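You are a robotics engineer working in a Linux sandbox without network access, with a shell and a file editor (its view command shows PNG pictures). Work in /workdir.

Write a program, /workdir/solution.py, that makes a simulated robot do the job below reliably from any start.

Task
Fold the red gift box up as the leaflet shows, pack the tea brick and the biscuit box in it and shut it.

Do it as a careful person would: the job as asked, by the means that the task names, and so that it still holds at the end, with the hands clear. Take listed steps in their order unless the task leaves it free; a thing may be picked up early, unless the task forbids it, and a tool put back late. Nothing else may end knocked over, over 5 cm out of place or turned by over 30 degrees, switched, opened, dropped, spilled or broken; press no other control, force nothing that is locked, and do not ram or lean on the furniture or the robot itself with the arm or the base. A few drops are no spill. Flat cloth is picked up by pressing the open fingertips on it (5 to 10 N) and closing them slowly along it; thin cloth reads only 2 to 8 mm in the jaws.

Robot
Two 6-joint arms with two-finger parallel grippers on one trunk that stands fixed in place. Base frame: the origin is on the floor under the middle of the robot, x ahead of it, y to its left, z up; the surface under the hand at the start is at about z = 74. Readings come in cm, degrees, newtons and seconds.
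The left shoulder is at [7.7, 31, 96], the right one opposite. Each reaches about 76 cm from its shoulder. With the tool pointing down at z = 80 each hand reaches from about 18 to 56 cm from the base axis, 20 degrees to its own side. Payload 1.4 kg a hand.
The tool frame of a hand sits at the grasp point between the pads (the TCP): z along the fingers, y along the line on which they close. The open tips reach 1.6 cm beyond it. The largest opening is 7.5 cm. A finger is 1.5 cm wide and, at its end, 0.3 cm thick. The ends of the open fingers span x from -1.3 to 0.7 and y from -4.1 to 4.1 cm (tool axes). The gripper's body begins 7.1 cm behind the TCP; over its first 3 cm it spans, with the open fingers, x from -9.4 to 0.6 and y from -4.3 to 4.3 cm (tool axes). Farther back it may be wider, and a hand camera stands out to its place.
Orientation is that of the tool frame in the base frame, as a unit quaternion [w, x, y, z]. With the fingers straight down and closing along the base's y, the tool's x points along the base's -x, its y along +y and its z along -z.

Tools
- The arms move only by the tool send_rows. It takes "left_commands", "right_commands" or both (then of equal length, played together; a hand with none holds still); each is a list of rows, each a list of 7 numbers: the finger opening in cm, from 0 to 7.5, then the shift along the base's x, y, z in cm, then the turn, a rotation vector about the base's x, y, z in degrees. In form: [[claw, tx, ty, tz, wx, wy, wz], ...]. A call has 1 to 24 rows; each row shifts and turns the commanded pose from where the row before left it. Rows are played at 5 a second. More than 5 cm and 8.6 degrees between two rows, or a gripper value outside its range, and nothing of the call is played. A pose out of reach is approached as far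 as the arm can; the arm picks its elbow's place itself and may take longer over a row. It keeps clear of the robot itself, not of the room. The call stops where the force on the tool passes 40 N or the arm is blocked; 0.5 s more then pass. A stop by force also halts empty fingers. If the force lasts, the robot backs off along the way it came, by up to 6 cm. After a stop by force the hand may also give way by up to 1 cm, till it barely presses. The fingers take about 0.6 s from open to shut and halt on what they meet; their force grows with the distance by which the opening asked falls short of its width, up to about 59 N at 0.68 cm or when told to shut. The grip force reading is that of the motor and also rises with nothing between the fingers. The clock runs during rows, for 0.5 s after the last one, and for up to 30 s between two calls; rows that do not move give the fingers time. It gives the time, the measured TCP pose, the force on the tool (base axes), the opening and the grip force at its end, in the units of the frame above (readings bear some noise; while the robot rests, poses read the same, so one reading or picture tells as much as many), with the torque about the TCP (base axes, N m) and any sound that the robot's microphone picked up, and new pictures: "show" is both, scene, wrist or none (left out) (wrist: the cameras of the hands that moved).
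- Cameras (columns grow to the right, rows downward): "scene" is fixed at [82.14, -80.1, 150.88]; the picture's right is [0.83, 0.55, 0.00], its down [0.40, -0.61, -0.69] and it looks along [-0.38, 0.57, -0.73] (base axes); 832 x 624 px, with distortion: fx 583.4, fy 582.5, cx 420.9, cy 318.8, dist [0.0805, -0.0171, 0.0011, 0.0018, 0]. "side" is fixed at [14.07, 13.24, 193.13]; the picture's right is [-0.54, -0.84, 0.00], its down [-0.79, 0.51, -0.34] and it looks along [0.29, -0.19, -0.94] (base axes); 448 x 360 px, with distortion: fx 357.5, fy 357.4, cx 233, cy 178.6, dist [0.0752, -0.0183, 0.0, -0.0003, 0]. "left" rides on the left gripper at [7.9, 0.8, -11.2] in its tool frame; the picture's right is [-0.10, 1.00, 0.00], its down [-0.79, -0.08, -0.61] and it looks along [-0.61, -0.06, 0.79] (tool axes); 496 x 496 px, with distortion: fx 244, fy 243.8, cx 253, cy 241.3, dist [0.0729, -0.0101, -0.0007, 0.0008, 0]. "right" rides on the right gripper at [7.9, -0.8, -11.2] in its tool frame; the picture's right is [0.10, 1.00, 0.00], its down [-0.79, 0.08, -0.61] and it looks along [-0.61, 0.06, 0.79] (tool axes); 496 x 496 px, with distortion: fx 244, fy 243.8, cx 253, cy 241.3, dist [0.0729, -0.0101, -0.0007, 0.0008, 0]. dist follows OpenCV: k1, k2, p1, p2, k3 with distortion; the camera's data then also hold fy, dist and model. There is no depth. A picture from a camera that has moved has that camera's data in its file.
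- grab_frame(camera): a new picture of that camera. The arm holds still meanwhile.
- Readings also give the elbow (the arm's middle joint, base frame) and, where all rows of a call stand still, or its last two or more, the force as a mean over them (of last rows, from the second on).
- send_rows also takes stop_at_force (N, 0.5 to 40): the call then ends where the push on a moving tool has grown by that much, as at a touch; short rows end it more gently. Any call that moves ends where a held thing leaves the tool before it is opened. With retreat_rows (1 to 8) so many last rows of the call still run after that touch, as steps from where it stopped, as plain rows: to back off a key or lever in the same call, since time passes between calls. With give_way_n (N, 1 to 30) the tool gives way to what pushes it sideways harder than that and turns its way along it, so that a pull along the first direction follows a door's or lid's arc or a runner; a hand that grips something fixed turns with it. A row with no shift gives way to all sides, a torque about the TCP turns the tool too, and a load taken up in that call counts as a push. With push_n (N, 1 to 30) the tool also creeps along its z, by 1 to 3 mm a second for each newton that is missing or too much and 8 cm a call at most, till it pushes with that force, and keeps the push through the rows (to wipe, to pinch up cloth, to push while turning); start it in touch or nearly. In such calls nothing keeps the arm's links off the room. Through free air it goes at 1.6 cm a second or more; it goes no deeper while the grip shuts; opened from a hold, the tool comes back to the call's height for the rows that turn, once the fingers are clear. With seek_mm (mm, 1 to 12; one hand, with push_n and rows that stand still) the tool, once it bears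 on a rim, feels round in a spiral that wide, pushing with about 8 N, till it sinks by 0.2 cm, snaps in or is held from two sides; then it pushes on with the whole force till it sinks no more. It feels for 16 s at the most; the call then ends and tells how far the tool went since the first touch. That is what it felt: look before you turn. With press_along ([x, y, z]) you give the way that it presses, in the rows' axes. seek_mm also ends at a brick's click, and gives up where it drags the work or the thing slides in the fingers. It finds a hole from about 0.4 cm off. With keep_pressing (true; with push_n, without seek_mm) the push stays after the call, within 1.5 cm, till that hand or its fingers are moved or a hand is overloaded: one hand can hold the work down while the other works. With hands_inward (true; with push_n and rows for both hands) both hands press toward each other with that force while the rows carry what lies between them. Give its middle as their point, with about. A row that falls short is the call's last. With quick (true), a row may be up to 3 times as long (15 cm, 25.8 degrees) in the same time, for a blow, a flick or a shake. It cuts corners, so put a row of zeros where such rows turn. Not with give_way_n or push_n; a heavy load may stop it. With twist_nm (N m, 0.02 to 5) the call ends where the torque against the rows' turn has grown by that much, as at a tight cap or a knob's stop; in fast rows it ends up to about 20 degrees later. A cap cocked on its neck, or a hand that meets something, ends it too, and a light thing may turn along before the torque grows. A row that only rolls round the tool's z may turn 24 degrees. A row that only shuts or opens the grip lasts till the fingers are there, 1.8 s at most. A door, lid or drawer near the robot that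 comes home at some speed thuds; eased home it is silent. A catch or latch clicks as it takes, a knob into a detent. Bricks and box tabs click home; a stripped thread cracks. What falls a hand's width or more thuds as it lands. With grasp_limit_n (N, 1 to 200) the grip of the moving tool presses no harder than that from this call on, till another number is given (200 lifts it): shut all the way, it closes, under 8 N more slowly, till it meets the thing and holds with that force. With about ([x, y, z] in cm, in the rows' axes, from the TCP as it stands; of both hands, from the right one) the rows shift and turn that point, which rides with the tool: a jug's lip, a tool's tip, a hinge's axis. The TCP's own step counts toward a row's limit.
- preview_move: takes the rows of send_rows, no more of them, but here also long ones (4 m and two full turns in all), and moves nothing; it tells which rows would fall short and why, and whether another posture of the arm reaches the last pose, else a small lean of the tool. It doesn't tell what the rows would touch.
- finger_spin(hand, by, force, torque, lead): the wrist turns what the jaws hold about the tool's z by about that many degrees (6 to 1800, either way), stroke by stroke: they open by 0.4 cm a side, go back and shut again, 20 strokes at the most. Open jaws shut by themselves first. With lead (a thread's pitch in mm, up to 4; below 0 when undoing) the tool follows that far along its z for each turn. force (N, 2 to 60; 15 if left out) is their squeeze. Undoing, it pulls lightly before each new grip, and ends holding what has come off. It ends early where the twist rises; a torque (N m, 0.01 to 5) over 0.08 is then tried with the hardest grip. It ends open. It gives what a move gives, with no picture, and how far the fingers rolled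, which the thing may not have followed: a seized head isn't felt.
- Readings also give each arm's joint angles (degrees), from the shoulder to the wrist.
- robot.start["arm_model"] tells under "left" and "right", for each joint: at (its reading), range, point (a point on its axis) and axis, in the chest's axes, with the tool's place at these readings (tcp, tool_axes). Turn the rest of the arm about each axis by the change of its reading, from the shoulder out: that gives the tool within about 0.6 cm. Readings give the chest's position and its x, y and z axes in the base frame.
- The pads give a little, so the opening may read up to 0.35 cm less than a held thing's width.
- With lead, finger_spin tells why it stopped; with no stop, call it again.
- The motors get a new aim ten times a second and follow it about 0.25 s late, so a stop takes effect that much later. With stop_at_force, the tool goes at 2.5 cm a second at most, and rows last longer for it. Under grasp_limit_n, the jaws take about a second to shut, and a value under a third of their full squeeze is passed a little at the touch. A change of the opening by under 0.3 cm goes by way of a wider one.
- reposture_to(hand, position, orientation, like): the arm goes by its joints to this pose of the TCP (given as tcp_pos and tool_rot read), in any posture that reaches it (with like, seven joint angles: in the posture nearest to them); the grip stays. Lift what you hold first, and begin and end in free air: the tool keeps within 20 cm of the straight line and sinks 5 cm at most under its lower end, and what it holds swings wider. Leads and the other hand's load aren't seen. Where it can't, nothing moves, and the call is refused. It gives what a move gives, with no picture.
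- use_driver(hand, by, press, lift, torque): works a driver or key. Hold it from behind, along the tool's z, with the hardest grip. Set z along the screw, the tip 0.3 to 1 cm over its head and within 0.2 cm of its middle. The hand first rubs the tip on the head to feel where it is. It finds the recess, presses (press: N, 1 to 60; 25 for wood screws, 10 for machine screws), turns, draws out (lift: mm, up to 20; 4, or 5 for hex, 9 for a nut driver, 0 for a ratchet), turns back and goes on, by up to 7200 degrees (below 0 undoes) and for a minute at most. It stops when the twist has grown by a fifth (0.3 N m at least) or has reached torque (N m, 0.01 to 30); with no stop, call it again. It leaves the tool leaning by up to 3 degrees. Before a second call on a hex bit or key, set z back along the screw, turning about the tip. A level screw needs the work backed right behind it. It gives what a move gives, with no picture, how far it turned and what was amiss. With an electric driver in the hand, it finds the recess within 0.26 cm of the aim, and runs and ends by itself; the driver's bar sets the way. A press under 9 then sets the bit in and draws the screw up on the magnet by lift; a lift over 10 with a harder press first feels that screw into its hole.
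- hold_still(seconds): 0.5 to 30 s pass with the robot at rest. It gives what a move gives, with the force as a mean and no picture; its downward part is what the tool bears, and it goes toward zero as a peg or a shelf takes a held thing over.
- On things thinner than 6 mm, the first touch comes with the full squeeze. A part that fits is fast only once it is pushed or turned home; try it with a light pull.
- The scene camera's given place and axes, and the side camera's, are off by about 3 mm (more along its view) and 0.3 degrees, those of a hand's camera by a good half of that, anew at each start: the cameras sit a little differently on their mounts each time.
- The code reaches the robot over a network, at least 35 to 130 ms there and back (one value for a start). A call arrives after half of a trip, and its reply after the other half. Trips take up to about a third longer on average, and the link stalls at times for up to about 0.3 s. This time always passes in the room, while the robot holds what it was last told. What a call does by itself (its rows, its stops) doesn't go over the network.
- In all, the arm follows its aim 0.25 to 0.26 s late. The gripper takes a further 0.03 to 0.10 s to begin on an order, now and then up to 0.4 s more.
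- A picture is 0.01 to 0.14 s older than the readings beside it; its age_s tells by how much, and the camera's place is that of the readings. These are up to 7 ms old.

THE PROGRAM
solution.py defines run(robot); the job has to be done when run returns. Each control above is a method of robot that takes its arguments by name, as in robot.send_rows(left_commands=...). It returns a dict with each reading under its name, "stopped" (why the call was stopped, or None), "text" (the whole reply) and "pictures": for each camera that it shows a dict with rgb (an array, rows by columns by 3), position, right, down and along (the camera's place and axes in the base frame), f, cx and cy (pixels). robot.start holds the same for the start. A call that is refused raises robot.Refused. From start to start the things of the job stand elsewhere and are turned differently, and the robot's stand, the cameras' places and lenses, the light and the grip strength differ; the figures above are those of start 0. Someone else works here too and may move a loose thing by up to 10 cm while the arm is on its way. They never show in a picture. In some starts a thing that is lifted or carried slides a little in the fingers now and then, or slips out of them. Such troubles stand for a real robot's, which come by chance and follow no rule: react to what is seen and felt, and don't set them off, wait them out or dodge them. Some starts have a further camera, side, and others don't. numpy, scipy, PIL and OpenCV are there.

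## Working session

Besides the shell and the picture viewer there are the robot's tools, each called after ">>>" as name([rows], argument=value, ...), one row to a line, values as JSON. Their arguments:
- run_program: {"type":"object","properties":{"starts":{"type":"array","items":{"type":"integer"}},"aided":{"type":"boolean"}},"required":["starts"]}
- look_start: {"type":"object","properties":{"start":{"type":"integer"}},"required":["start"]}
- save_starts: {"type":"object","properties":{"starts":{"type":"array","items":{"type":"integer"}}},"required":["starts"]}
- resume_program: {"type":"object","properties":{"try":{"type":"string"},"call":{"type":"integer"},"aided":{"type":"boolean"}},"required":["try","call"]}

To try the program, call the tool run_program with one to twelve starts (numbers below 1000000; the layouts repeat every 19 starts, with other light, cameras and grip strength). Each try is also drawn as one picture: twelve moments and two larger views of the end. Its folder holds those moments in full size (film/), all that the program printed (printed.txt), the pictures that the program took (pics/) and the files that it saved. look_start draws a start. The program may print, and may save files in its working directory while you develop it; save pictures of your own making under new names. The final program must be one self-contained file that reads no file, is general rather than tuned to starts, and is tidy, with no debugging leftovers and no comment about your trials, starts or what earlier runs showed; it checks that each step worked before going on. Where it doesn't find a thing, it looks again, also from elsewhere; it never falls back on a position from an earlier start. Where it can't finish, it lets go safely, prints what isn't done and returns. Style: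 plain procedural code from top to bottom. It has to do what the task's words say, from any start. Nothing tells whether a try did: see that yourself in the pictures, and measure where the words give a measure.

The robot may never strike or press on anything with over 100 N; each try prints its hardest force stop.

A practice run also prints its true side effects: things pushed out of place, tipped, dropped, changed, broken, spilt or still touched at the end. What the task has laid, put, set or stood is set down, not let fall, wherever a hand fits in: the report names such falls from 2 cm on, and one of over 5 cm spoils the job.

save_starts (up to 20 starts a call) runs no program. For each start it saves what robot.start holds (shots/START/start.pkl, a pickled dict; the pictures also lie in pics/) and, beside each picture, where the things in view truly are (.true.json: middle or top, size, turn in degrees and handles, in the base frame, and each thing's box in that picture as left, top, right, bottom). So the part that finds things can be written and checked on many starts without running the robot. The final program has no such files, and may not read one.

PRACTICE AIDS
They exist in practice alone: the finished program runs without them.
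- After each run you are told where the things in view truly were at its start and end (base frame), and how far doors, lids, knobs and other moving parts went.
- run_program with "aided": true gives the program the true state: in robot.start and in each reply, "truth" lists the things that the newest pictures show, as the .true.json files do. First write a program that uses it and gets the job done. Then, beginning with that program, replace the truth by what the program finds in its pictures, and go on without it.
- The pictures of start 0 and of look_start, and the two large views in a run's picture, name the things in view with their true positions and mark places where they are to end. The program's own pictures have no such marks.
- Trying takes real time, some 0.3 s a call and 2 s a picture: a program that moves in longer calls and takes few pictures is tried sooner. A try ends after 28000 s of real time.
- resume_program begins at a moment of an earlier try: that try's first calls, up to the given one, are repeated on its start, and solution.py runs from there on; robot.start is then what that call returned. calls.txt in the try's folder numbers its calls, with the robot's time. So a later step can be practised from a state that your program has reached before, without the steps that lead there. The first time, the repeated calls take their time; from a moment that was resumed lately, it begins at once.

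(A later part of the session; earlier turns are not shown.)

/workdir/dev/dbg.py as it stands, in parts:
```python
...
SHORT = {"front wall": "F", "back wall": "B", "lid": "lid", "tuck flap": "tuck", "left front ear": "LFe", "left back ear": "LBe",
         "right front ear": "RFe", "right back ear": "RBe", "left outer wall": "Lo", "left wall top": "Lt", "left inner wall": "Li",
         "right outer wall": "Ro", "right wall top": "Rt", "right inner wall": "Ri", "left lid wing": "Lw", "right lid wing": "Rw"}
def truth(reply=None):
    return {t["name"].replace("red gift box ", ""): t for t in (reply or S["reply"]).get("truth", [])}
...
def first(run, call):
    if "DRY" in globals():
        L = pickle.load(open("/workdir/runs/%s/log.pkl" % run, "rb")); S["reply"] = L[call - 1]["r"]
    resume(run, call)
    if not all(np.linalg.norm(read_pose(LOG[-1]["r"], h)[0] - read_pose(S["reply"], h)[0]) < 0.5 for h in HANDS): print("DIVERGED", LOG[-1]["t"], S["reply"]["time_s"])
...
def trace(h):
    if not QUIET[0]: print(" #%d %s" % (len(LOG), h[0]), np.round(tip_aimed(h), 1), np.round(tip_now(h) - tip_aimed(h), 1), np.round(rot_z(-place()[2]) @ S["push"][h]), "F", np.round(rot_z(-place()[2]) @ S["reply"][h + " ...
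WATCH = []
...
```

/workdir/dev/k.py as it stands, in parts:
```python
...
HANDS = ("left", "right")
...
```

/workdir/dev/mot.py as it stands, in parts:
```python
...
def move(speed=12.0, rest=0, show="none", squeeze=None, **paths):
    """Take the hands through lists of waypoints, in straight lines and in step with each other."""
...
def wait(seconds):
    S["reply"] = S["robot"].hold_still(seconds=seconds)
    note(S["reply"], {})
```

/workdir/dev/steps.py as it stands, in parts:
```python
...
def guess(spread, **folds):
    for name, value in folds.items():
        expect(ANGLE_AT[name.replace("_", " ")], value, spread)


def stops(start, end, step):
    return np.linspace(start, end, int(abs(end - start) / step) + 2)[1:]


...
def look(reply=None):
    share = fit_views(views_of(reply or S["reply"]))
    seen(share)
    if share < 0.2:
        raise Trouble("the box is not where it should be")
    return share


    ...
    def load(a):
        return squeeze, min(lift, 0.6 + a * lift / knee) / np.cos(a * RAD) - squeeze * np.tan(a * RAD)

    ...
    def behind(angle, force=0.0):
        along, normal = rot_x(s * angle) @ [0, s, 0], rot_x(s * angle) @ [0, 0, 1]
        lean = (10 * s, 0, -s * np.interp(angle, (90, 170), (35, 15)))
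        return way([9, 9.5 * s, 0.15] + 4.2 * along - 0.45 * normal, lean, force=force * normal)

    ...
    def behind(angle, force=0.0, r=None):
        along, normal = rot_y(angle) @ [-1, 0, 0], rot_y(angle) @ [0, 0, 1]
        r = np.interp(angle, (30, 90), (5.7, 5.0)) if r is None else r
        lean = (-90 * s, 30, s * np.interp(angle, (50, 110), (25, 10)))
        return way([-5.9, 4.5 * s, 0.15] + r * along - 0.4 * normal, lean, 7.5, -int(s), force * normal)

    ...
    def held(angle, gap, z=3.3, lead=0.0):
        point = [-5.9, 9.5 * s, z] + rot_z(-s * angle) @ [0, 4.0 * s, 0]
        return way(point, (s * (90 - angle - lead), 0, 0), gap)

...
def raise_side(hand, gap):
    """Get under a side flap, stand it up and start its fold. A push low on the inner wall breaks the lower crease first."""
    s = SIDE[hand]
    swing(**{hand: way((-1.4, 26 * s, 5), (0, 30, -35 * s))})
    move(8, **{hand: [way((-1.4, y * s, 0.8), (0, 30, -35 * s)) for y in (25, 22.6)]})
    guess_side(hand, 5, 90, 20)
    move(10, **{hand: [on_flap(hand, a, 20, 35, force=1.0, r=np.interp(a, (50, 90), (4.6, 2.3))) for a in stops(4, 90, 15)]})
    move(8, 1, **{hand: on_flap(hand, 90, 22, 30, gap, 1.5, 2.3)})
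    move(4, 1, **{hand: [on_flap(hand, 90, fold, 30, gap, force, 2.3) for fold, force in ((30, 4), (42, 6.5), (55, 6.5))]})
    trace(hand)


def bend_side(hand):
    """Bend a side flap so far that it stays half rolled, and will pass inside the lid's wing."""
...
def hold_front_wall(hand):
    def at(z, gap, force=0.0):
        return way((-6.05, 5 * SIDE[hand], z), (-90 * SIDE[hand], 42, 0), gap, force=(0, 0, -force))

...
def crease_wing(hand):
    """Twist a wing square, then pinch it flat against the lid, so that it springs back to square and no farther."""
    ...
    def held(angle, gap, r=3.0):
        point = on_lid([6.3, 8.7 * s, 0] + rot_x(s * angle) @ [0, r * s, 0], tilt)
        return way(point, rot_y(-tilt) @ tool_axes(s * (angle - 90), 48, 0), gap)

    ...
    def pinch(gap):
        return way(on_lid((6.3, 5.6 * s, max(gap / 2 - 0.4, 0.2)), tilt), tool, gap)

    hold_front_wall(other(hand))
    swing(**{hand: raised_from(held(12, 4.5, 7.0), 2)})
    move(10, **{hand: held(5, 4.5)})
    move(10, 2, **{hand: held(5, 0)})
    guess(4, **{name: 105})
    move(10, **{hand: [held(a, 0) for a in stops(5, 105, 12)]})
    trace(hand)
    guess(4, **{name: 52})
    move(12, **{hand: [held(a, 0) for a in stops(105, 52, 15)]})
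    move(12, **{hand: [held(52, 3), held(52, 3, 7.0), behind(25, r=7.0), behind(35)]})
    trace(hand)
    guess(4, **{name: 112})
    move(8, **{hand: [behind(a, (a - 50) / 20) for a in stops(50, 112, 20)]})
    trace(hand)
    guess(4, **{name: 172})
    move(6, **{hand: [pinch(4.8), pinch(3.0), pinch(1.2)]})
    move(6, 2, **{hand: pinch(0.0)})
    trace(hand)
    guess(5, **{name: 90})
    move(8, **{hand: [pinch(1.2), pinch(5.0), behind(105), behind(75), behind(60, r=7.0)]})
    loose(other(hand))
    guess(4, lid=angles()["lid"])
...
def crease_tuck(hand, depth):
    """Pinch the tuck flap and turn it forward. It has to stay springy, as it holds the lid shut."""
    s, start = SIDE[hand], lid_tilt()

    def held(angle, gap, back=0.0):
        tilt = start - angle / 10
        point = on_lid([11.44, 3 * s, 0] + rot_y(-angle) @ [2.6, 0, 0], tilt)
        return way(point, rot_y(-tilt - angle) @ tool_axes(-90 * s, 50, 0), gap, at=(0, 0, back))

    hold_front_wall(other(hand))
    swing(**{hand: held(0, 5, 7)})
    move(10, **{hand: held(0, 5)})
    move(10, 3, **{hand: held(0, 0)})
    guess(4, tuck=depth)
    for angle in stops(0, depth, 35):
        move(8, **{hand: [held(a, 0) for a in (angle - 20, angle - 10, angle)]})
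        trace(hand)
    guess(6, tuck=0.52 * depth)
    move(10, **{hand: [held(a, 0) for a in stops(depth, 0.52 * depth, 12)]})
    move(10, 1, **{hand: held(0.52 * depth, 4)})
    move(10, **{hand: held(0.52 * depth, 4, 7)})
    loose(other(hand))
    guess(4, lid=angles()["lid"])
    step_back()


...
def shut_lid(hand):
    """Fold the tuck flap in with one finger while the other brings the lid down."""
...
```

```bash
cd /workdir && cat dev/v.py dev/k.py dev/dbg.py dev/e.py build.sh
```

```text
# ---------------------------------------------------------------- the blank
# Box frame: origin under the middle of the floor, x toward the lid, y to the left.
CARD = 0.3


def mirrored(half):
    return half + [(x, -y) for x, y in reversed(half)]


def blank_panels():
    """name: (parent, point on the crease, its axis, outline when flat)"""
    notch = [(-12.38, -1.12), (-11.59, -0.79), (-11.26, 0.0), (-11.59, 0.79), (-12.38, 1.12)]
    panels = {
        "floor": (None, None, None, mirrored([(-5.9, 9.83), (5.9, 9.83)])),
        "front": ("floor", (-5.9, 0), (0, 1), mirrored([(-12.38, 9.5), (-5.9, 9.5)]) + notch),
        "back": ("floor", (5.9, 0), (0, -1), mirrored([(5.9, 9.5), (12.41, 9.5)])),
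        "lid": ("back", (12.41, 0), (0, -1), mirrored([(12.41, 8.7), (23.85, 8.7)])),
        "tuck": ("lid", (23.85, 0), (0, -1),
                 mirrored([(23.85, 8.25), (27.8, 8.25), (28.8, 7.98), (29.53, 7.25), (29.8, 6.25)])),
    }
    ear = [(6.25, 9.5), (6.25, 14.55), (6.65, 14.97), (10.7, 14.97), (12.1, 12.15), (12.1, 9.5)]
    wing = [(12.55, 8.7), (13.0, 9.97), (13.8, 11.27), (15.5, 12.92), (17.75, 14.3), (21.3, 14.3), (23.3, 8.7)]
    for hand, s in SIDE.items():
        for name, parent, y, outline in (
                ("front ear", "front", 9.5, [(-x, y) for x, y in ear]),
                ("back ear", "back", 9.5, ear),
                ("outer", "floor", 9.83, [(-6.04, 9.83), (-6.04, 16.35), (6.04, 16.35), (6.04, 9.83)]),
                ("top", hand + " outer", 16.32, [(-5.6, 16.32), (-5.6, 17.01), (5.6, 17.01), (5.6, 16.32)]),
                ("inner", hand + " top", 17.01, [(-5.6, 17.01), (-5.35, 23.35), (5.35, 23.35), (5.6, 17.01)]),
                ("wing", "lid", 8.7, wing)):
            panels[hand + " " + name] = (parent, (0, s * y), (s, 0), [(x, s * y) for x, y in outline])
    return panels


PANELS = blank_panels()
NAMES = list(PANELS)


def panel_frames(place, angles):
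    """For each panel the turn and shift that take its flat points to the base frame."""
    frames = {"floor": (rot_z(place[2]), np.array([place[0], place[1], TABLE_Z + CARD / 2]))}
    for name, (parent, pivot, axis, _) in PANELS.items():
        if parent:
            a = angles.get(name, 0.0)
            turn = rot_x(a * axis[0]) if axis[0] else rot_y(a * axis[1])
            p = np.array([pivot[0], pivot[1], 0.0])
            r, t = frames[parent]
            frames[name] = (r @ turn, t + r @ (p - turn @ p))
    return frames


def outline_samples(step=0.5):
    """Points along every panel's rim on both faces: panel, point, direction, outward direction."""
    rows = []
    for i, name in enumerate(NAMES):
        poly = np.array(PANELS[name][3], float)
        ahead = np.roll(poly, -1, 0)
        sense = np.sign(np.sum(poly[:, 0] * ahead[:, 1] - poly[:, 1] * ahead[:, 0]))
        for a, b in zip(poly, ahead):
            length = np.linalg.norm(b - a)
            d = (b - a) / length
            n = max(1, int(round(length / step)))
            for k in range(n):
                for z in (-CARD / 2, CARD / 2):
                    rows.append([i, *(a + d * length * (k + 0.5) / n), z, *d, 0, sense * d[1], -sense * d[0], 0])
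    rows = np.array(rows)
    return rows[:, 0].astype(int), rows[:, 1:4], rows[:, 4:7], rows[:, 7:10]


RIM_PANEL, RIM_POINT, RIM_ALONG, RIM_OUT = outline_samples()


def carried(frames, panel, points, shift=True):
    r = np.array([frames[n][0] for n in NAMES])[panel]
    out = np.einsum("nij,nj->ni", r, points)
    return out + np.array([frames[n][1] for n in NAMES])[panel] if shift else out


# ---------------------------------------------------------------- pictures
def make_view(pic):
    """A picture without lens distortion, with its colour measures and its camera."""
    k = np.array([[pic["f"], 0, pic["cx"]], [0, pic.get("fy", pic["f"]), pic["cy"]], [0, 0, 1.0]])
    rgb = cv2.undistort(np.ascontiguousarray(pic["rgb"]), k, np.array(pic.get("dist", np.zeros(5)), float))
    c = cv2.GaussianBlur(rgb.astype(np.float32), (0, 0), 0.7) + 2.0
    r, g, b = c[..., 0], c[..., 1], c[..., 2]
    red, warm, light = (r - g) / (r + g), (g - b) / (g + b), c.max(2)
    card = (red > 0.35) & (light > 45)
    seen = card.sum() > 300
    return {"k": k, "rgb": rgb, "red": red, "warm": warm, "light": light,
            "level": np.median(red[card]) - 0.16 if seen else 0.29,
            "warm level": np.median(warm[card]) + 0.035 if seen else 0.135, "dark level": 45.0,
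            "pos": np.array(pic["position"], float),
            "axes": Rot.from_matrix(np.array([pic["right"], pic["down"], pic["along"]], float).T).as_matrix()}


def to_pixels(k, pos, axes, points):
    c = (points - pos) @ axes
    z = np.maximum(c[..., 2], 1e-3)
    return np.stack([k[0, 0] * c[..., 0] / z + k[0, 2], k[1, 1] * c[..., 1] / z + k[1, 2]], -1), c[..., 2]


def sample(image, uv):
    uv = uv.astype(np.float32)
    if uv.ndim == 2:
        return sample(image, uv[:, None])[:, 0]
    return cv2.remap(image, uv[..., 0], uv[..., 1], cv2.INTER_LINEAR, borderMode=cv2.BORDER_CONSTANT)


def clip_near(points, pos, axes, near=1.5):
    depth = (points - pos) @ axes[:, 2] - near
    if depth.min() > 0:
        return points
    out = []
    for i in range(len(points)):
        if (depth[i - 1] > 0) != (depth[i] > 0):
            out.append(points[i - 1] + (points[i] - points[i - 1]) * depth[i - 1] / (depth[i - 1] - depth[i]))
        if depth[i] > 0:
            out.append(points[i])
    return np.array(out)


def box_mask(view, pos, axes, frames):
    mask = np.zeros(view["red"].shape, np.uint8)
    for name in NAMES:
        r, t = frames[name]
        flat = np.array(PANELS[name][3], float) @ r[:, :2].T + t
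        for z in (-CARD / 2, 0.0, CARD / 2):
            poly = clip_near(flat + z * r[:, 2], pos, axes)
            if len(poly) > 2:
                uv = to_pixels(view["k"], pos, axes, poly)[0]
                cv2.fillPoly(mask, [np.round(uv * 8).astype(np.int32)], 255, cv2.LINE_8, 3)
    return mask


def silhouette(view, pos, axes, frames):
    """The rim points that lie on the box's outline in a view, their pixels and outward normals."""
    world = carried(frames, RIM_PANEL, RIM_POINT)
    uv, depth = to_pixels(view["k"], pos, axes, world)
    d = to_pixels(view["k"], pos, axes, world + 0.1 * carried(frames, RIM_PANEL, RIM_ALONG, False))[0] - uv
    normal = np.stack([d[:, 1], -d[:, 0]], 1) / (np.linalg.norm(d, axis=1, keepdims=True) + 1e-9)
    inward = to_pixels(view["k"], pos, axes, world - 0.5 * carried(frames, RIM_PANEL, RIM_OUT, False))[0] - uv
    normal *= np.where(np.sum(normal * inward, 1) > 0, -1.0, 1.0)[:, None]
    twin = np.arange(len(uv)) ^ 1
    h, w = view["red"].shape
    keep = (depth > 3) & (np.sum((uv - uv[twin]) * normal, 1) > 0)
    keep &= (uv[:, 0] > 4) & (uv[:, 0] < w - 5) & (uv[:, 1] > 4) & (uv[:, 1] < h - 5)
    index = np.nonzero(keep)[0]
    if len(index):
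        mask = box_mask(view, pos, axes, frames)
        free = (sample(mask, uv[index] + 2.2 * normal[index]) < 64) & (sample(mask, uv[index] + 5 * normal[index]) < 64)
        index = index[free]
    return index, uv[index], normal[index]


def find_edges(view, uv, normal, reach):
    """How far along each normal red card gives way to table; nan where it does not."""
    t = np.arange(-reach - 3, reach + 4, dtype=np.float32)
    line = uv[:, None] + normal[:, None] * t[None, :, None]
    red, warm, light = (sample(view[key], line) for key in ("red", "warm", "light"))
    inside, outside = red[:, :-7], red[:, 7:]
    level = view["level"]
    ok = (red[:, 3:-4] >= level) & (red[:, 4:-3] < level) & (inside > level + 0.03) & (outside < level - 0.03)
    ok &= (warm[:, 7:] > view["warm level"]) & (light[:, 7:] > view["dark level"])
    a, b = red[:, 3:-4], red[:, 4:-3]
    where = t[3:-4] + (a - level) / np.maximum(a - b, 1e-6)
    cost = np.where(ok, np.abs(where), np.inf)
    best = np.argmin(cost, 1)
    rows = np.arange(len(uv))
    return np.where(np.isfinite(cost[rows, best]), where[rows, best], np.nan)
import re

import numpy as np
import cv2
from scipy.spatial.transform import Rotation as Rot

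HANDS = ("left", "right")
SIDE = {"left": 1.0, "right": -1.0}
TABLE_Z = 74.0

# ---------------------------------------------------------------- arm kinematics
JOINT_LO = np.array([-148.0, -88.0, 2.0, -88.0, 2.0, -118.0])
JOINT_HI = np.array([173.0, 118.0, 175.0, 88.0, 178.0, 118.0])
UPPER, FORE_X, FORE_Z, WRIST = 26.4, 24.5, 6.0, 7.4
TCP_FROM_WRIST = np.array([4.4, 0.0, 16.63])
DOWN = np.diag([-1.0, 1.0, -1.0])


def rot_x(a):
    c, s = np.cos(np.radians(a)), np.sin(np.radians(a))
    return np.array([[1, 0, 0], [0, c, -s], [0, s, c]])


def rot_y(a):
    c, s = np.cos(np.radians(a)), np.sin(np.radians(a))
    return np.array([[c, 0, s], [0, 1, 0], [-s, 0, c]])


def rot_z(a):
    c, s = np.cos(np.radians(a)), np.sin(np.radians(a))
    return np.array([[c, -s, 0], [s, c, 0], [0, 0, 1]])


def arm_chain(hand, q):
    """Points on the six joint axes, the axes, and the tool's place and axes."""
    s = SIDE[hand]
    base = np.array([6.0, 30.0 * s, 96.0])
    r1 = rot_z(-s * q[0])
    shoulder = base + r1[:, 0] * 2.0
    r2 = r1 @ rot_y(q[1])
    elbow = shoulder + r2[:, 2] * UPPER
    r3 = r2 @ rot_y(q[2] - 90)
    pitch = elbow + r3 @ [FORE_X, 0, FORE_Z]
    r4 = r3 @ rot_y(q[3] - 90)
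    wrist = pitch - r4[:, 2] * WRIST
    r5 = r4 @ rot_x(s * (q[4] - 90))
    tool = r5 @ rot_z(s * q[5]) @ DOWN
    points = np.array([base, shoulder, elbow, pitch, wrist, wrist])
    axes = np.array([[0, 0, -s], r1[:, 1], r1[:, 1], r1[:, 1], s * r4[:, 0], s * r5[:, 2]])
    return points, axes, wrist + tool @ TCP_FROM_WRIST, tool


def forward(hand, q):
    return arm_chain(hand, q)[2:]


def inverse(hand, pos, tool):
    """Elbow-up joint angles for a tool pose; the elbow straightens where it is too far."""
    s = SIDE[hand]
    w = pos - tool @ TCP_FROM_WRIST - [6.0, 30.0 * s, 96.0]
    swing = np.degrees(np.arctan2(w[1], w[0]))
    m = rot_z(-swing) @ tool @ DOWN
    lean = np.degrees(np.arctan2(m[0, 2], m[2, 2]))
    yaw = -np.degrees(np.arcsin(np.clip(m[1, 2], -1, 1)))
    roll = np.degrees(np.arctan2(m[1, 0], m[1, 1]))
    x = np.hypot(w[0], w[1]) - 2.0 + WRIST * np.sin(np.radians(lean))
    z = w[2] + WRIST * np.cos(np.radians(lean))
    fore, d = np.hypot(FORE_X, FORE_Z), np.hypot(x, z)
    bend = np.degrees(np.arccos(np.clip((d * d - UPPER ** 2 - fore ** 2) / (2 * UPPER * fore), -1, 1)))
    lift = np.degrees(np.arctan2(x, z) - np.arctan2(fore * np.sin(np.radians(bend)), UPPER + fore * np.cos(np.radians(bend))))
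    elbow = bend + np.degrees(np.arctan2(FORE_Z, FORE_X))
    return np.array([-s * swing, lift, elbow, lean + 180 - lift - elbow, 90 + s * yaw, s * roll])


def joint_room(q):
    """Degrees left to the nearest joint limit, a stretched elbow counting as one."""
    return min(np.min(q - JOINT_LO), np.min(JOINT_HI - q), q[2] - 18.0)


def read_joints(reply, hand):
    return np.delete(np.array(reply[hand + "_joint angles"], float), 2)


def read_pose(reply, hand):
    w, x, y, z = reply[hand + "_tool_rot"]
    return np.array(reply[hand + "_tcp_pos"], float), Rot.from_quat([x, y, z, w]).as_matrix()


def tool_axes(yaw, pitch=0.0, roll=0.0):
    """Fingers down, turned by yaw; pitch leans the tips toward the yaw direction, roll to its left."""
    return rot_z(yaw) @ rot_y(-pitch) @ rot_x(roll) @ DOWN


def turn_between(a, b):
    return Rot.from_matrix(b @ a.T).as_rotvec(degrees=True)

import pickle, time
np.set_printoptions(suppress=True, precision=2, linewidth=200)
LOG = []
SHORT = {"front wall": "F", "back wall": "B", "lid": "lid", "tuck flap": "tuck", "left front ear": "LFe", "left back ear": "LBe",
         "right front ear": "RFe", "right back ear": "RBe", "left outer wall": "Lo", "left wall top": "Lt", "left inner wall": "Li",
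         "right outer wall": "Ro", "right wall top": "Rt", "right inner wall": "Ri", "left lid wing": "Lw", "right lid wing": "Rw"}
def truth(reply=None):
    return {t["name"].replace("red gift box ", ""): t for t in (reply or S["reply"]).get("truth", [])}
def tstr(reply=None):
    T = truth(reply); b = T.get("red gift box"); out = ""
    if b: out = "box %s %.0f t%s" % (b["centre"], b["yaw"] + 90, b.get("tilt"))
    return out + " " + " ".join("%s=%.0f" % (SHORT[k], T[k]["now"]) for k in SHORT if k in T and abs(T[k]["now"]) > 1)
def note(reply, tracks):
    LOG.append(dict(t=reply["time_s"], want={h: S["want"][h].copy() for h in HANDS}, drag={h: S["drag"][h].copy() for h in HANDS},
                    aim=dict(S["aim"]), push=dict(S["push"]), gap=dict(S["gap"]), x=S["x"].copy(), cov=S["cov"].copy(), r={**reply, "pictures": {}, "text": ""}))
    for k in reply:
        if any(w in k for w in ("leant", "sound", "heard", "click")): print("   !", k, reply[k])
def say(tag, *hands):
    r = S["reply"]
    print("#%d %s" % (len(LOG), tag), " ".join("%s %s d%s F%s" % (h[0].upper(), tip_now(h), tip_now(h) - tip_aimed(h), np.round(r.get(h + "_mean force", r[h + "_ft_force"]), 0)) for h in hands), tstr())
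def dump():
    pickle.dump(LOG, open("log.pkl", "wb"))
def resume(run, call):
    L = pickle.load(open("/workdir/runs/%s/log.pkl" % run, "rb"))
    e = [l for l in L if abs(l["t"] - S["reply"]["time_s"]) < 0.3][-1] if call is None else L[call - 1]
    for k in ("want", "drag", "aim", "push", "gap", "x", "cov"): S[k] = e[k]
    LOG.extend({**l, "r": {**l["r"], "pictures": {}, "text": ""}} for l in L[:call])
def run(robot):
    begin(robot)
    try:
        main()
    except Trouble as e:
        print("TROUBLE", e)
    finally:
        dump()
def calibrate_dev():
    b = truth()["red gift box"]
    S["x"][PLACE_AT:PLACE_AT + 3] = [*b["centre"][:2], b["yaw"] + 90]
    fit_views([v for v in views_of(S["reply"]) if v["name"] not in HANDS])
    c = np.array([place()[0], place()[1], TABLE_Z])
    for h in HANDS:
        s = SIDE[h]
        for d, o in (((-4, 10, 20), (-40, 5, 0)), ((-8, 4, 12), (0, 10, -15)), ((0, 5, 10), (-100, 10, 15)), ((-4, 10, 20), (-50, 20, 10))):
            swing(rest=1, show="wrist", **{h: (c + np.array(d) * [1, s, 1], tool_axes(o[0] * s, o[1], o[2] * s), 0.0)})
            print(h, "%.2f" % fit_views(views_of(S["reply"])), place(), end="; ")
        swing(**{h: (np.array([30, 30 * s, 96.0]), tool_axes(-30 * s, 10), 0.0)})
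    print("\n", S["x"][:18], "\n", S["x"][18:36])
def sync_place(off):
    b = truth()["red gift box"]
    S["x"][PLACE_AT:PLACE_AT + 2] = np.array(b["centre"][:2]) + off
def place_offset():
    return place()[:2] - np.array(truth()["red gift box"]["centre"][:2])
def fine():
    return ' '.join('%s=%.1f' % (SHORT[k], t['now']) for k, t in truth().items() if k in SHORT and abs(t['now']) > .15)
def rep(tag, h, finger=0):
    r = S["reply"]; b = truth().get("red gift box")
    print("#%d" % len(LOG), tag, tip_now(h, finger), "d", tip_now(h, finger) - tip_aimed(h, finger), "F", np.round(rot_z(-place()[2]) @ r[h + "_ft_force"], 0), fine(), b and (b["centre"], b["yaw"] + 90))
def seen(share):
    if LOG: LOG[-1].update(x=S["x"].copy(), cov=S["cov"].copy())
    T = truth(); a = angles(); b = T.get("red gift box")
    full = {"front": "front wall", "back": "back wall", "lid": "lid", "tuck": "tuck flap"}
    for h in HANDS:
        full.update({h + " " + k: h + " " + v for k, v in (("front ear", "front ear"), ("back ear", "back ear"), ("outer", "outer wall"), ("top", "wall top"), ("inner", "inner wall"), ("wing", "lid wing"))})
    out = ["%s %.0f/%s" % (SHORT[full[n]], a[n], "%.0f" % T[full[n]]["now"] if full[n] in T else "?") for n in a
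           if abs(a[n]) > 2.5 or (full[n] in T and abs(T[full[n]]["now"]) > 2.5)]
    print("#%d look %.2f" % (len(LOG), share), np.round(place(), 1), b and (b["centre"][:2], b["yaw"] + 90, b.get("tilt")), " ".join(out))
def first(run, call):
    if "DRY" in globals():
        L = pickle.load(open("/workdir/runs/%s/log.pkl" % run, "rb")); S["reply"] = L[call - 1]["r"]
    resume(run, call)
    if not all(np.linalg.norm(read_pose(LOG[-1]["r"], h)[0] - read_pose(S["reply"], h)[0]) < 0.5 for h in HANDS): print("DIVERGED", LOG[-1]["t"], S["reply"]["time_s"])
QUIET = [False]
def trace(h):
    if not QUIET[0]: print(" #%d %s" % (len(LOG), h[0]), np.round(tip_aimed(h), 1), np.round(tip_now(h) - tip_aimed(h), 1), np.round(rot_z(-place()[2]) @ S["push"][h]), "F", np.round(rot_z(-place()[2]) @ S["reply"][h + "_ft_force"]), "g%.2f" % S["reply"][h + "_finger_gap"], " ".join("%s=%.0f" % (SHORT[k], t["now"]) for k, t in truth().items() if k in SHORT and (not WATCH or SHORT[k] in WATCH) and abs(t["now"]) > 1))
WATCH = []
def dev(tag, *v):
    if not QUIET[0] or tag != "pry": print("  ", tag, *np.round(v, 1), " ".join("%s=%.0f" % (SHORT[k], t["now"]) for k, t in truth().items() if k in SHORT and (not WATCH or SHORT[k] in WATCH) and abs(t["now"]) > 1), (truth().get("red gift box") or {}).get("tilt") or "")
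def main():
    first('048_start11',190)
    WATCH[:]=['Ro','Rt','Ri']
    roll_side('right'); hold_side_wall('right')
    loose('left',4); move(10,left=way((-1,9.5,10),(0,40,0),4)); swing(1,'both',left=aside('left')); loosen_place(.4,1); guess(2,back=87); look()
    WATCH[:]=['B','Lo','Lt','Li']
    roll_side('left'); loose('right'); guess(3,back=85); step_back()
    pack_dev('left','tea brick',(0.6,3.0)); pack_dev('right','biscuit box',(0.55,-3.4)); step_back()
    WATCH[:]=['B','lid','tuck','Lw','Rw']
    for h in HANDS: crease_wing(h)
    crease_tuck('right',100)
#!/bin/bash
cd /workdir; cat dev/k.py dev/v.py dev/est.py dev/mot.py dev/shape.py dev/steps.py dev/dbg.py "$@" > solution.py; python3 -m py_compile solution.py
```

```bash
cd /workdir && cat dev/L.py dev/q.py && cat > /tmp/w1.py <<'E'
exec(open('/workdir/dev/L.py').read())
L=pickle.load(open('/workdir/runs/051_start11/log.pkl','rb'))
for i in list(range(263,275))+list(range(281,292)):
    e=L[i-1]; T=truth(e['r'])
    print(i,e['t'],{SHORT[k]:T[k]['now'] for k in T if k in SHORT and SHORT[k] in ('Lw','Rw','lid','B')})
E
python3 /tmp/w1.py
```

```text
import sys; sys.path.insert(0,'/workdir/dev')
for f in ('k','v','est','mot','shape','steps','dbg'): exec(open(f'/workdir/dev/{f}.py').read())
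from common import load,montage,loadpic
def getlog(run): return pickle.load(open(f'/workdir/runs/{run}/log.pkl','rb'))
def setstate(e):
    for k in ("want", "drag", "aim", "push", "gap", "x", "cov"): S[k] = e[k]
    S['reply']=e['r']
exec(open('/workdir/dev/L.py').read())
L=getlog(sys.argv[1]); e=L[int(sys.argv[2])-1 if len(sys.argv)>2 else -1]; setstate(e)
for h in HANDS: print(h,[np.round(tip_now(h,f),1) for f in (-1,1)],np.round(rot_z(-place()[2])@e['r'][h+'_ft_force']),e['r'][h+'_finger_gap'])
print(tstr())
263 539.0 {'Lw': 0.4, 'lid': -0.1}
264 540.5 {'Lw': 4.6, 'lid': 1.7}
265 544.7 {'Lw': 104.3, 'lid': 0.8}
266 547.7 {'Lw': 52.0, 'lid': 0.5}
267 551.2 {'Lw': 51.7, 'B': 87.9}
268 552.8 {'Lw': 116.2, 'lid': 1.1}
269 554.2 {'Lw': 166.3, 'lid': 1.5}
270 555.9 {'Lw': 172.0, 'lid': 2.3}
271 558.3 {'Lw': 73.1}
272 560.7 {'Lw': 73.2}
273 562.0 {'Lw': 73.2}
274 565.2 {'Lw': 73.2, 'Rw': 0.3}
281 577.2 {'Rw': 5.0, 'lid': 1.8}
282 581.5 {'Rw': 104.3, 'lid': 1.3}
283 584.5 {'Rw': 52.8, 'lid': 1.5}
284 588.1 {'Rw': 52.0, 'B': 84.6, 'Lw': 73.3}
285 589.8 {'Rw': 111.8, 'lid': -0.9}
286 591.2 {'Rw': 161.4, 'lid': -0.1}
287 592.4 {'Rw': 172.0, 'lid': 1.8}
288 594.9 {'Rw': 71.5, 'B': 84.7}
289 597.1 {'Rw': 71.6, 'B': 84.7}
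290 598.5 {'Rw': 71.6, 'Lw': 73.3}
291 601.2 {'Lw': 73.3, 'Rw': 71.6}
```

```bash
cd /workdir && python3 - <<'E'
s=open('dev/steps.py').read()
s=s.replace('''    trace(hand)
    guess(5, **{name: 90})
    move(8, **{hand: [pinch(1.2), pinch(5.0), behind(105), behind(75), behind(60, r=7.0)]})
''','''    wait(2)
    guess(5, **{name: 92})
    move(8, **{hand: [pinch(1.2), pinch(2.2)] + [behind(a, r=3.3) for a in (140, 115, 90, 65)] + [behind(50, r=7.0)]})
    trace(hand)
''')
s=s.replace('''    move(10, **{hand: [held(a, 0) for a in stops(5, 105, 12)]})
    trace(hand)''','''    move(10, **{hand: [held(a, 0) for a in stops(5, 105, 12)]})''')
s=s.replace('''behind(25, r=7.0), behind(35)]})
    trace(hand)''','''behind(25, r=7.0), behind(35)]})''')
s=s.replace('''for a in stops(50, 112, 20)]})
    trace(hand)''','''for a in stops(50, 112, 20)]})''')
s=s.replace('''(angle - 20, angle - 10, angle)]})
        trace(hand)''','''(angle - 20, angle - 10, angle)]})
    trace(hand)''')
s=s.replace('''    if share < 0.2:
''','''    if share < 0.1:
''')
open('dev/steps.py','w').write(s)
E
cat > dev/e.py <<'E'
def main():
    first('051_start11',257)
    WATCH[:]=['F','B','lid','tuck','Lw','Rw']
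    for h in HANDS: crease_wing(h)
    crease_tuck('right',100)
    shut_lid('left')
E
./build.sh dev/e.py && python3 dev/dry.py 11 | tail -20; cat dev/dry.py | head -112
```

```text
dry calls 67 time 667
CARD 0.2 left grip left wing 92 of 4 | move(10, **{hand: at(3.6, 3)})
CARD 0.2 left grip left wing 92 of 4 | move(14, **both(lambda h: [raised(h, 0), raised(h, max(0.0, 9.5 - tip_
# kinematic dry run of solution.py: python3 dev/dry.py [start]
import cv2,sys,pickle,numpy as np,os,json,glob,io,contextlib
sys.path.insert(0,'/workdir/dev'); import common
os.makedirs('/tmp/dry',exist_ok=True); os.chdir('/tmp/dry')
G={'__name__':'sol'}; exec(compile(open('/workdir/solution.py').read(),'solution.py','exec'),G)
st=int(sys.argv[1]) if len(sys.argv)>1 else 18
S=G['S']; HANDS=G['HANDS']
names=['upper']*len(G['UPPER_ARM'])+['fore']*len(G['FOREARM'])+['wrist']*len(G['WRIST_BALLS'])+['grip']*len(G['GRIPPER'])+['finger']*200
class Mock:
    class Refused(Exception): pass
    def __init__(s):
        s.start=common.load(st); s.start['truth']=list(common.truth(st).values()); s.n=0; s.cmd=None
    def hold_still(s,seconds):
        r=dict(S['reply']); r['time_s']+=seconds; return r
    def send_rows(s,show='none',**k):
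        rows={h:np.array(k.get(h+'_commands',[])) for h in HANDS}; n=max(len(v) for v in rows.values())
        if s.cmd is None: s.cmd=AIM0
        for i in range(n):
            B=[]
            for h in HANDS:
                p,t=s.cmd[h]
                if len(rows[h]): s.cmd[h]=p,t=p+rows[h][i,1:4],G['turned'](rows[h][i,4:])@t
                q=G['inverse'](h,p,t); B.append(G['arm_balls'](h,q,rows[h][i,0] if len(rows[h]) else S['gap'][h]))
                if G['joint_room'](q)<-1.5: W['CMDLIM',SRC[0]]=(-9,h,np.round(q))
            d=np.linalg.norm(B[0][:,None,:3]-B[1][None,:,:3],axis=2)-B[0][:,None,3]-B[1][None,:,3]
            u,v=np.unravel_index(d.argmin(),d.shape)
            if d.min()<2.0: W['CMD',SRC[0]]=min(W.get(('CMD',SRC[0]),(99,)),(round(d.min(),1),names[u],names[v],i))
        s.n+=1; r=dict(S['reply']); r['pictures']={}; r['stopped']=None
        for h in HANDS:
            q=S['want'][h]; p,t=G['forward'](h,q); x,y,z,w=G['Rot'].from_matrix(t).as_quat()
            r[h+'_tcp_pos']=p; r[h+'_tool_rot']=[w,x,y,z]; r[h+'_joint angles']=np.insert(q,2,0); r[h+'_finger_gap']=S['gap'][h]
        r['time_s']+=0.6+0.2*len(k.get('left_commands',k.get('right_commands')))
        return r
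play0=G['play']; W={}; SRC=['']; AIM0={}
def play(tracks,*a,**k):
    n=len(next(iter(tracks.values()))); worst=(99,); low=(99,); beam=(99,)
    for i in range(n):
        B=[]
        for h in HANDS:
            q,g=tracks[h][i][:2] if h in tracks else (S['want'][h],S['gap'][h])
            b=G['arm_balls'](h,q+G['joint_slack'](h,q,S['x']),g); R,t=G['arm_mount'](h,S['x']); b[:,:3]=b[:,:3]@R.T+t; B.append(b)
            z=b[:,2]-b[:,3]-74; j=z.argmin(); nf=names.index('finger')
            j=z[:nf].argmin(); low=min(low,(round(z[j],1),h,names[j],i))
            w=names.index('wrist'); d=np.hypot(np.maximum(b[w:,0]-16,0),np.maximum(b[w:,2]-84,0))-b[w:,3]; beam=min(beam,(round(d.min(),1),h,names[w+d.argmin()],i))
        d=np.linalg.norm(B[0][:,None,:3]-B[1][None,:,:3],axis=2)-B[0][:,None,3]-B[1][None,:,3]
        u,v=np.unravel_index(d.argmin(),d.shape); worst=min(worst,(round(d.min(),1),names[u],names[v],i))
    cards={}
    fr=G['panel_frames'](G['place'](),G['angles']())
    for h in tracks:
      for q,g,_ in tracks[h][::-3][:3]:
        b=true_balls(h,q,g); tcp,tool=G['true_chain'](h,q,S['x'])[2:]; far=np.nonzero(((b[:,:3]-tcp)@tool[:,2]<-1.5))[0]
        for nm,(R,t) in fr.items():
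            loc=(b[far,:3]-t)@R; poly=np.array(G['PANELS'][nm][3],np.float32)
            for j in np.nonzero(abs(loc[:,2])<b[far,3]+1.5)[0]:
                o=max(0,-cv2.pointPolygonTest(poly,(float(loc[j,0]),float(loc[j,1])),True)); d=np.hypot(o,loc[j,2])-b[far[j],3]-.15
                if names[far[j]]=='finger' and nm.startswith(h) and any(w in nm for w in ('ear','outer','top','inner')): continue
                cards[nm]=min(cards.get(nm,(99,)),(round(d,1),h,names[far[j]],nm,round(G['angles']().get(nm,0))))
    card=min(cards.values(),default=(99,))
    line=sys._getframe(2).f_lineno; src=open('/workdir/solution.py').read().split('\n')[line-1].strip()[:70]
    SRC[0]=src
    if not AIM0: AIM0.update(S['aim'])
    for tag,v,lim in (('ARMS',worst,2.5),('TABLE',low,1.0),('BEAM',beam,3.0),('CARD',card,0.8)):
        if v[0]<lim: W[tag,src]=min(W.get((tag,src),(99,)),(*v,'of',n))
    return play0(tracks,*a,**k)
G['play']=play
HOLD=[]; press0=G['press']; play1=play
def press(hand,point,lean,force,*a,**k):
    press0(hand,point,lean,force,*a,**k); HOLD.append(dict(hand=hand,point=point,lean=lean,force=force,q=S['want'][hand].copy(),x=S['x'].copy(),B=[],fr=[G['panel_frames'](G['place'](),G['angles']())]))
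def play2(tracks,*a,**k):
    if HOLD and np.allclose(HOLD[-1]['q'],S['want'][HOLD[-1]['hand']]) and HOLD[-1]['hand'] not in tracks:
        for h,tr in tracks.items():
            for q,g,f in tr[::-4]: HOLD[-1]['B'].append(true_balls(h,q,g))
        HOLD[-1]['fr'].append(G['panel_frames'](G['place'](),G['angles']()))
    return play1(tracks,*a,**k)
def true_balls(h,q,g):
    b=G['arm_balls'](h,q+G['joint_slack'](h,q,S['x']),g); R,t=G['arm_mount'](h,S['x']); b[:,:3]=b[:,:3]@R.T+t; return b
def card_points(fr):
    out=[]
    for nm,(R,t) in fr.items():
        poly=np.array(G['PANELS'][nm][3],np.float32); lo,hi=poly.min(0),poly.max(0)
        g=[(x,y,0) for x in np.linspace(lo[0],hi[0],int((hi[0]-lo[0])/1)+2) for y in np.linspace(lo[1],hi[1],int((hi[1]-lo[1])/1)+2) if cv2.pointPolygonTest(poly,(float(x),float(y)),True)>-.05]
        p=np.array(g)@R.T+t; out.append(p[p[:,2]>74.6])
    return np.vstack(out)
def search():
    from scipy.spatial import cKDTree
    for H in HOLD:
        S['x']=H['x']; h=H['hand']; B=np.unique(np.round(np.vstack(H['B'])*2)/2,axis=0); trees=[(r,cKDTree(B[B[:,3]==r,:3])) for r in np.unique(B[:,3])]
        ct=cKDTree(np.vstack([card_points(f) for f in H['fr'][::2]]+[[[0,0,0]]])); res=[]; w=names.index('wrist'); nf=names.index('finger')
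        def score(lean):
            wp=G['way']((*H['point'],.5),lean); q=G['joints_for'](h,*wp[:2]); room=G['joint_room'](q)
            if room<5: return None
            b=true_balls(h,q,0); far=(b[:,:3]-wp[0])@wp[1][:,2]<-1.5
            arms=min((t.query(b[:,:3])[0]-r-b[:,3]).min() for r,t in trees); card=(ct.query(b[far,:3])[0]-b[far,3]).min()
            beam=(np.hypot(np.maximum(b[w:,0]-16,0),np.maximum(b[w:,2]-84,0))-b[w:,3]).min(); tab=(b[:nf,2]-b[:nf,3]-74).min()
            tilt=np.degrees(np.arccos(-wp[1][2,2]))
            return (round(min(arms-3,(card-1.2)*1.5,beam-3.2,tab-1.5,2)-tilt/60,2),lean,np.round([arms,card,beam,tab,room],1))
        for yaw in range(-150,151,15):
            for p in range(-30,41,10):
                for r in range(-40,41,10):
                    v=score((yaw,p,r)) if np.hypot(p,r)<46 else None
                    if v: res.append(v)
        res.sort(key=lambda v:-v[0]); print(h,H['point'],'now',score(H['lean']),'\n    best',*res[:2])
if '-h' in sys.argv: G['press']=press; G['play']=play2
G['fit_views']=lambda views,**k:1.0
G['DRY']=True
m=Mock(); buf=io.StringIO()
with contextlib.redirect_stdout(buf): G['run'](m)
for l in buf.getvalue().split('\n'):
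    if 'TROUBLE' in l or '-v' in sys.argv: print(l)
print('dry calls',m.n,'time',round(S['reply']['time_s']))
for (tag,src),v in [kv for kv in sorted(W.items(),key=lambda kv:kv[1][0]) if '-f' in sys.argv or not (kv[0][0]=='CARD' and kv[1][2]=='finger')][:10]: print(tag,*v,'|',src)
if '-h' in sys.argv: search()
```

```bash
cd /workdir && sed -i 's/return way((-6.05, 5 \* SIDE\[hand\], z), (-90 \* SIDE\[hand\], 42, 0)/return way((-6.05, 5.5 * SIDE[hand], z), (-90 * SIDE[hand], 48, 0)/' dev/steps.py && ./build.sh dev/e.py && python3 dev/dry.py 11 -f | tail -20; cat dev/shape.py
```

```text
dry calls 67 time 667
CARD -1.3 right finger tuck 52 of 10 | move(10, **{hand: [held(a, 0) for a in stops(depth, 0.52 * depth, 12)]
CARD -1.1 right finger tuck 100 of 7 | move(8, **{hand: [held(a, 0) for a in (angle - 20, angle - 10, angle)]
CARD -0.6 left finger left wing 0 of 5 | move(10, 2, **{hand: held(5, 0)})
CARD -0.5 left finger tuck 0 of 3 | move(6, 2, **{hand: pinch(0.0)})
CARD -0.4 left finger front 90 of 5 | move(10, 3, **{hand: at(3.6, 0)})
CARD -0.4 left finger front 90 of 3 | move(10, **{hand: at(3.6, 0, 14)})
CARD -0.4 left finger front 90 of 7 | move(10, 1, **{hand: [raised(hand, 0), raised(hand, 0, gap)]})
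CARD -0.3 left finger left wing 52 of 12 | move(12, **{hand: [held(a, 0) for a in stops(105, 52, 15)]})
CARD -0.3 right finger tuck 0 of 6 | move(10, 3, **{hand: held(0, 0)})
CARD -0.2 left finger left wing 105 of 18 | move(10, **{hand: [held(a, 0) for a in stops(5, 105, 12)]})

# ---------------------------------------------------------------- the arms' bulk, as balls
def balls(a, b, r0, r1=None, step=1.5):
    n = max(1, int(np.ceil(np.linalg.norm(np.subtract(b, a)) / step)))
    return [[*(np.array(a) + np.subtract(b, a) * i / n), r0 + ((r0 if r1 is None else r1) - r0) * i / n] for i in range(n + 1)]


GRIPPER = np.array(balls((-4.4, -4.6, -7.6), (-4.4, 4.6, -7.6), 1.8) + balls((-7.6, -3.2, -7.6), (-7.6, 3.2, -7.6), 1.8)
                   + balls((-1.2, -3.2, -7.6), (-1.2, 3.2, -7.6), 1.8) + balls((-4.4, 0, -10.5), (-4.4, 0, -19), 3.1)
                   + balls((-2, 0, -12), (7.9, 0, -12), 0.8) + [[8.6, 0, -12.0, 1.9], [-8.3, 0, -10.5, 1.8]])
FINGER = np.array(balls((-0.4, 0.1, 1.55), (0.4, 0.1, 1.55), 0.2, step=0.4) + balls((0.3, 0.15, 1.2), (0, 1.2, -4.6), 0.25, 1.3, 0.7)
                  + balls((-0.7, 0.15, 1.2), (-7.8, 1.2, -4.9), 0.25, 1.3, 0.7) + balls((-2, 1.1, -4.2), (-5.5, 1.1, -4.5), 1.2))
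WRIST_BALLS = np.array(balls((0, 0, 0), (0, 0, -4), 3.2) + balls((0, 0, -WRIST), (6.5, 0, -WRIST), 3.6) + balls((0, -1.5, 0), (0, 1.5, 0), 3.5))
FOREARM = np.array(balls((3, -1.3, 5.5), (FORE_X, -1.5, FORE_Z), 2.8, step=2) + balls((3, 1.3, 5.5), (FORE_X, 1.5, FORE_Z), 2.8, step=2)
                   + balls((0, -2, 0), (0, 2, 0), 3.8) + balls((0, 0, 0), (3, 0, 5), 3.8))
UPPER_ARM = np.array(balls((0, 0, 2), (0, 0, UPPER), 3.0, step=2.5))


def hand_balls(pos, tool, gap):
    local = np.vstack([GRIPPER] + [(FINGER + [0, gap / 2, 0, 0]) * [1, s, 1, 1] for s in (1, -1)])
    return np.c_[local[:, :3] @ tool.T + pos, local[:, 3]]


def arm_balls(hand, q, gap=0.0):
    points, axes, pos, tool = arm_chain(hand, q)
    r1 = rot_z(-SIDE[hand] * q[0])
    parts = ((UPPER_ARM, r1 @ rot_y(q[1]), points[1]), (FOREARM, r1 @ rot_y(q[1] + q[2] - 90), points[2]),
             (WRIST_BALLS, r1 @ rot_y(q[1] + q[2] + q[3] - 180), points[3]))
    return np.vstack([np.c_[b[:, :3] @ r.T + t, b[:, 3]] for b, r, t in parts] + [hand_balls(pos, tool, gap)])


def room_between(a, b):
    return np.min(np.linalg.norm(a[:, None, :3] - b[None, :, :3], axis=2) - a[:, None, 3] - b[None, :, 3])
```

>>> resume_program(try="051_start11", call=257, aided=true)

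```text
start 11: the program ran to its end; ended at 618 s after 40 calls; force stops 0; side effects: gift box front is still touched; gift box left roll is still touched; picture: runs/052_start11/film.png
truly, at the start (base frame, cm): red gift box middle [37.1, 5.5, 74.1], turned -77.0 degrees; tea brick middle [39.8, 43.6, 75.0], turned 19.0 degrees; red gift box inside top [37.5, 5.6, 74.3], turned -77.0 degrees; biscuit box middle [48.0, -23.2, 74.9], turned -136.0 degrees; red gift box left inner wall middle [32.4, 25.1, 74.1], turned to 0.0 degrees (shut 90.0, open 0.0); red gift box left wall top middle [33.2, 21.7, 74.1], turned to 0.0 degrees (shut 90.0, open 0.0); red gift box right inner wall middle [41.7, -14.2, 74.1], turned to 0.0 degrees (shut 90.0, open 0.0); red gift box left outer wall middle [34.1, 18.2, 74.1], turned to -0.0 degrees (shut 90.0, open 0.0); red gift box left front ear middle [25.5, 15.2, 74.1], turned to -0.0 degrees (shut 90.0, open 0.0); red gift box right wall top middle [40.9, -10.8, 74.1], turned to 0.0 degrees (shut 90.0, open 0.0); red gift box right front ear middle [31.1, -8.4, 74.1], turned to -0.0 degrees (shut 90.0, open 0.0); red gift box left back ear middle [43.1, 19.4, 74.1], turned to 0.0 degrees (shut 90.0, open 0.0)
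truly, at the end (base frame, cm): red gift box middle [40.5, 13.9, 74.2], turned -91.0 degrees; tea brick middle [44.9, 45.8, 75.0], turned 0.0 degrees; red gift box inside top [40.9, 13.9, 74.3], turned -91.0 degrees; biscuit box middle [45.0, -42.6, 74.9], turned -180.0 degrees; red gift box left front ear middle [37.3, 23.4, 77.2], turned to 89.5 degrees (shut 90.0, open 0.0); red gift box left inner wall middle [40.6, 22.9, 77.7], turned to 106.2 degrees (shut 90.0, open 0.0); red gift box left wall top middle [40.6, 23.4, 80.8], turned to 70.0 degrees (shut 90.0, open 0.0); red gift box left outer wall middle [40.6, 23.7, 77.4], turned to 89.7 degrees (shut 90.0, open 0.0); red gift box front wall middle [34.6, 14.0, 77.4], turned to 90.8 degrees (shut 90.0, open 0.0); red gift box left back ear middle [44.2, 23.4, 77.5], turned to 89.5 degrees (shut 90.0, open 0.0); red gift box back wall middle [46.7, 13.8, 77.4], turned to 83.4 degrees (shut 90.0, open 0.0); red gift box left lid wing middle [48.0, 24.9, 86.4], turned to -1.0 degrees (shut 90.0, open 0.0); red gift box lid middle [47.8, 13.8, 86.3], turned to -0.9 degrees (shut 90.0, open 0.0); red gift box right front ear middle [37.1, 4.4, 77.2], turned to 89.5 degrees (shut 90.0, open 0.0); red gift box right lid wing middle [47.7, 2.7, 86.4], turned to 0.3 degrees (shut 90.0, open 0.0); red gift box right inner wall middle [40.3, 4.8, 77.5], turned to 96.3 degrees (shut 90.0, open 0.0)
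truly, parts that move: red gift box left inner wall turns from 90 (shut) to 0 (open) degrees: 0 at the start, 0 to 109.9 on the way, 106.2 at the end; red gift box left wall top turns from 90 (shut) to 0 (open) degrees: 0 at the start, 0 to 99.3 on the way, 70 at the end; red gift box right inner wall turns from 90 (shut) to 0 (open) degrees: 0 at the start, 0 to 109.1 on the way, 96.3 at the end; red gift box left outer wall turns from 90 (shut) to 0 (open) degrees: -0 at the start, -0 to 90.4 on the way, 89.7 at the end; red gift box left front ear turns from 90 (shut) to 0 (open) degrees: -0 at the start, -0 to 91.2 on the way, 89.5 at the end; red gift box right wall top turns from 90 (shut) to 0 (open) degrees: 0 at the start, 0 to 99.1 on the way, 83 at the end; red gift box right front ear turns from 90 (shut) to 0 (open) degrees: -0 at the start, -0 to 92 on the way, 89.5 at the end; red gift box left back ear turns from 90 (shut) to 0 (open) degrees: 0 at the start, 0 to 92.1 on the way, 89.5 at the end
DIVERGED 528.7 532.6
 #272 l [ 4.8 13.4 13. ] [ 1.6 -1.3  1.7] [0. 0. 0.] F [ 3.  1. -0.] g7.46 Lw=-2 F=85
#275 look 0.14 [39.8 12.5 -2.1] ([41.6, 12.7], -14.0, 0) F 90/? B 89/? lid -5/? LFe 88/90 LBe 94/90 Lo 91/90 Lt 90/70 Li 90/108 Lw 92/-2 RFe 91/? RBe 95/90 Ro 91/90 Rt 90/83 Ri 90/96
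 #290 r [  5.5 -13.5  13.1] [3.5 4.  4.8] [0. 0. 0.] F [ 4.  2. -1.] g7.47 F=91 B=83 lid=-1
#293 look 0.51 [41.2 13.8 -2.2] ([41.0, 13.8], -2.0, 0) F 90/? B 88/? lid -13/? LFe 88/90 LBe 94/90 Lo 91/90 Lt 90/70 Li 90/107 Lw 92/-1 RFe 91/? RBe 95/90 Ro 90/90 Rt 90/83 Ri 90/96 Rw 92/0
TROUBLE a pose lies out of the right arm's reach [ 27.  64.  13.  81.  42. -45.]
```

```bash
cd /workdir && head -3 runs/052_start11/calls.txt && sed -n '186,200p' runs/052_start11/calls.txt | cut -c1-150; echo; sed -n '1,14p' runs/051_start11/calls.txt | cut -c1-150; wc -l runs/05[12]_start11/calls.txt
```

```text
1 3.9 s send_rows
2 6.5 s send_rows
3 10.8 s send_rows
186 392.3 s send_rows
187 393.5 s send_rows
188 394.7 s send_rows
189 395.8 s send_rows
190 396.9 s send_rows
191 398.9 s send_rows
192 402.4 s send_rows
193 404.2 s send_rows
194 411.8 s hold_still
195 413.3 s send_rows
196 414.9 s send_rows
197 415.6 s send_rows
198 417.3 s send_rows
199 418.4 s send_rows
200 419.6 s send_rows

1 3.9 s send_rows
2 6.5 s send_rows
3 10.8 s send_rows
4 13.5 s send_rows
5 15.3 s send_rows
6 19.1 s send_rows
7 21.6 s send_rows
8 25.9 s send_rows
9 28.6 s send_rows
10 31.5 s send_rows
11 33.9 s send_rows
12 35.8 s send_rows
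13 37.9 s send_rows
14 39.9 s send_rows
  307 runs/051_start11/calls.txt
  297 runs/052_start11/calls.txt
  604 total
```

```bash
cd /workdir && paste <(awk '{print $1,$2}' runs/051_start11/calls.txt) <(awk '{print $2}' runs/052_start11/calls.txt) | awk '{d=$3-$2; if (d-p>0.15||p-d>0.15) print $0, d; p=d}' | head -30; ls -la --time-style=full-iso runs/052_start11 | head; ls -la --time-style=full-iso solution.py
```

```text
201 421.0	421.4 0.4
215 446.2	446.6 0.4
221 460.9	461.7 0.8
222 462.6	462.9 0.3
223 464.4	464.2 -0.2
226 468.1	473.0 4.9
232 478.3	482.8 4.5
248 516.2	520.1 3.9
258 531.5	535.2 3.7
270 555.9	559.0 3.1
272 560.7	564.5 3.8
273 562.0	566.5 4.5
274 565.2	567.9 2.7
275 568.2	571.1 2.9
276 569.6	574.1 4.5
277 571.4	575.4 4
278 572.5	577.0 4.5
279 574.5	578.1 3.6
280 575.7	580.1 4.4
281 577.2	581.3 4.1
282 581.5	582.8 1.3
283 584.5	587.0 2.5
284 588.1	590.0 1.9
285 589.8	593.5 3.7
286 591.2	595.1 3.9
287 592.4	596.5 4.1
288 594.9	597.6 2.7
289 597.1	600.2 3.1
290 598.5	604.0 5.5
291 601.2	606.4 5.2
total 13300
drwxr-xr-x  4 agent agent     4096 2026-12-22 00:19:22.802462327 +0000 .
drwxr-xr-x 55 agent agent     4096 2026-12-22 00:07:51.598462327 +0000 ..
-rw-r--r--  1 agent agent     6385 1970-01-01 00:00:00.000000000 +0000 calls.txt
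drwxr-xr-x  2 agent agent     4096 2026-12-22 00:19:22.774462327 +0000 film
-rw-r--r--  1 agent agent  1187323 1970-01-01 00:00:00.000000000 +0000 film.png
-rw-r--r--  1 agent agent 12339705 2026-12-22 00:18:14.178462327 +0000 log.pkl
drwxr-xr-x  2 agent agent     4096 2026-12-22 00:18:01.781018630 +0000 pics
-rw-r--r--  1 agent agent      654 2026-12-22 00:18:14.114462327 +0000 printed.txt
-rw-r--r--  1 agent agent    57866 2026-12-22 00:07:51.608674720 +0000 solution.py
-rw-r--r-- 1 agent agent 57866 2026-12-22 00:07:22.098462327 +0000 solution.py
```

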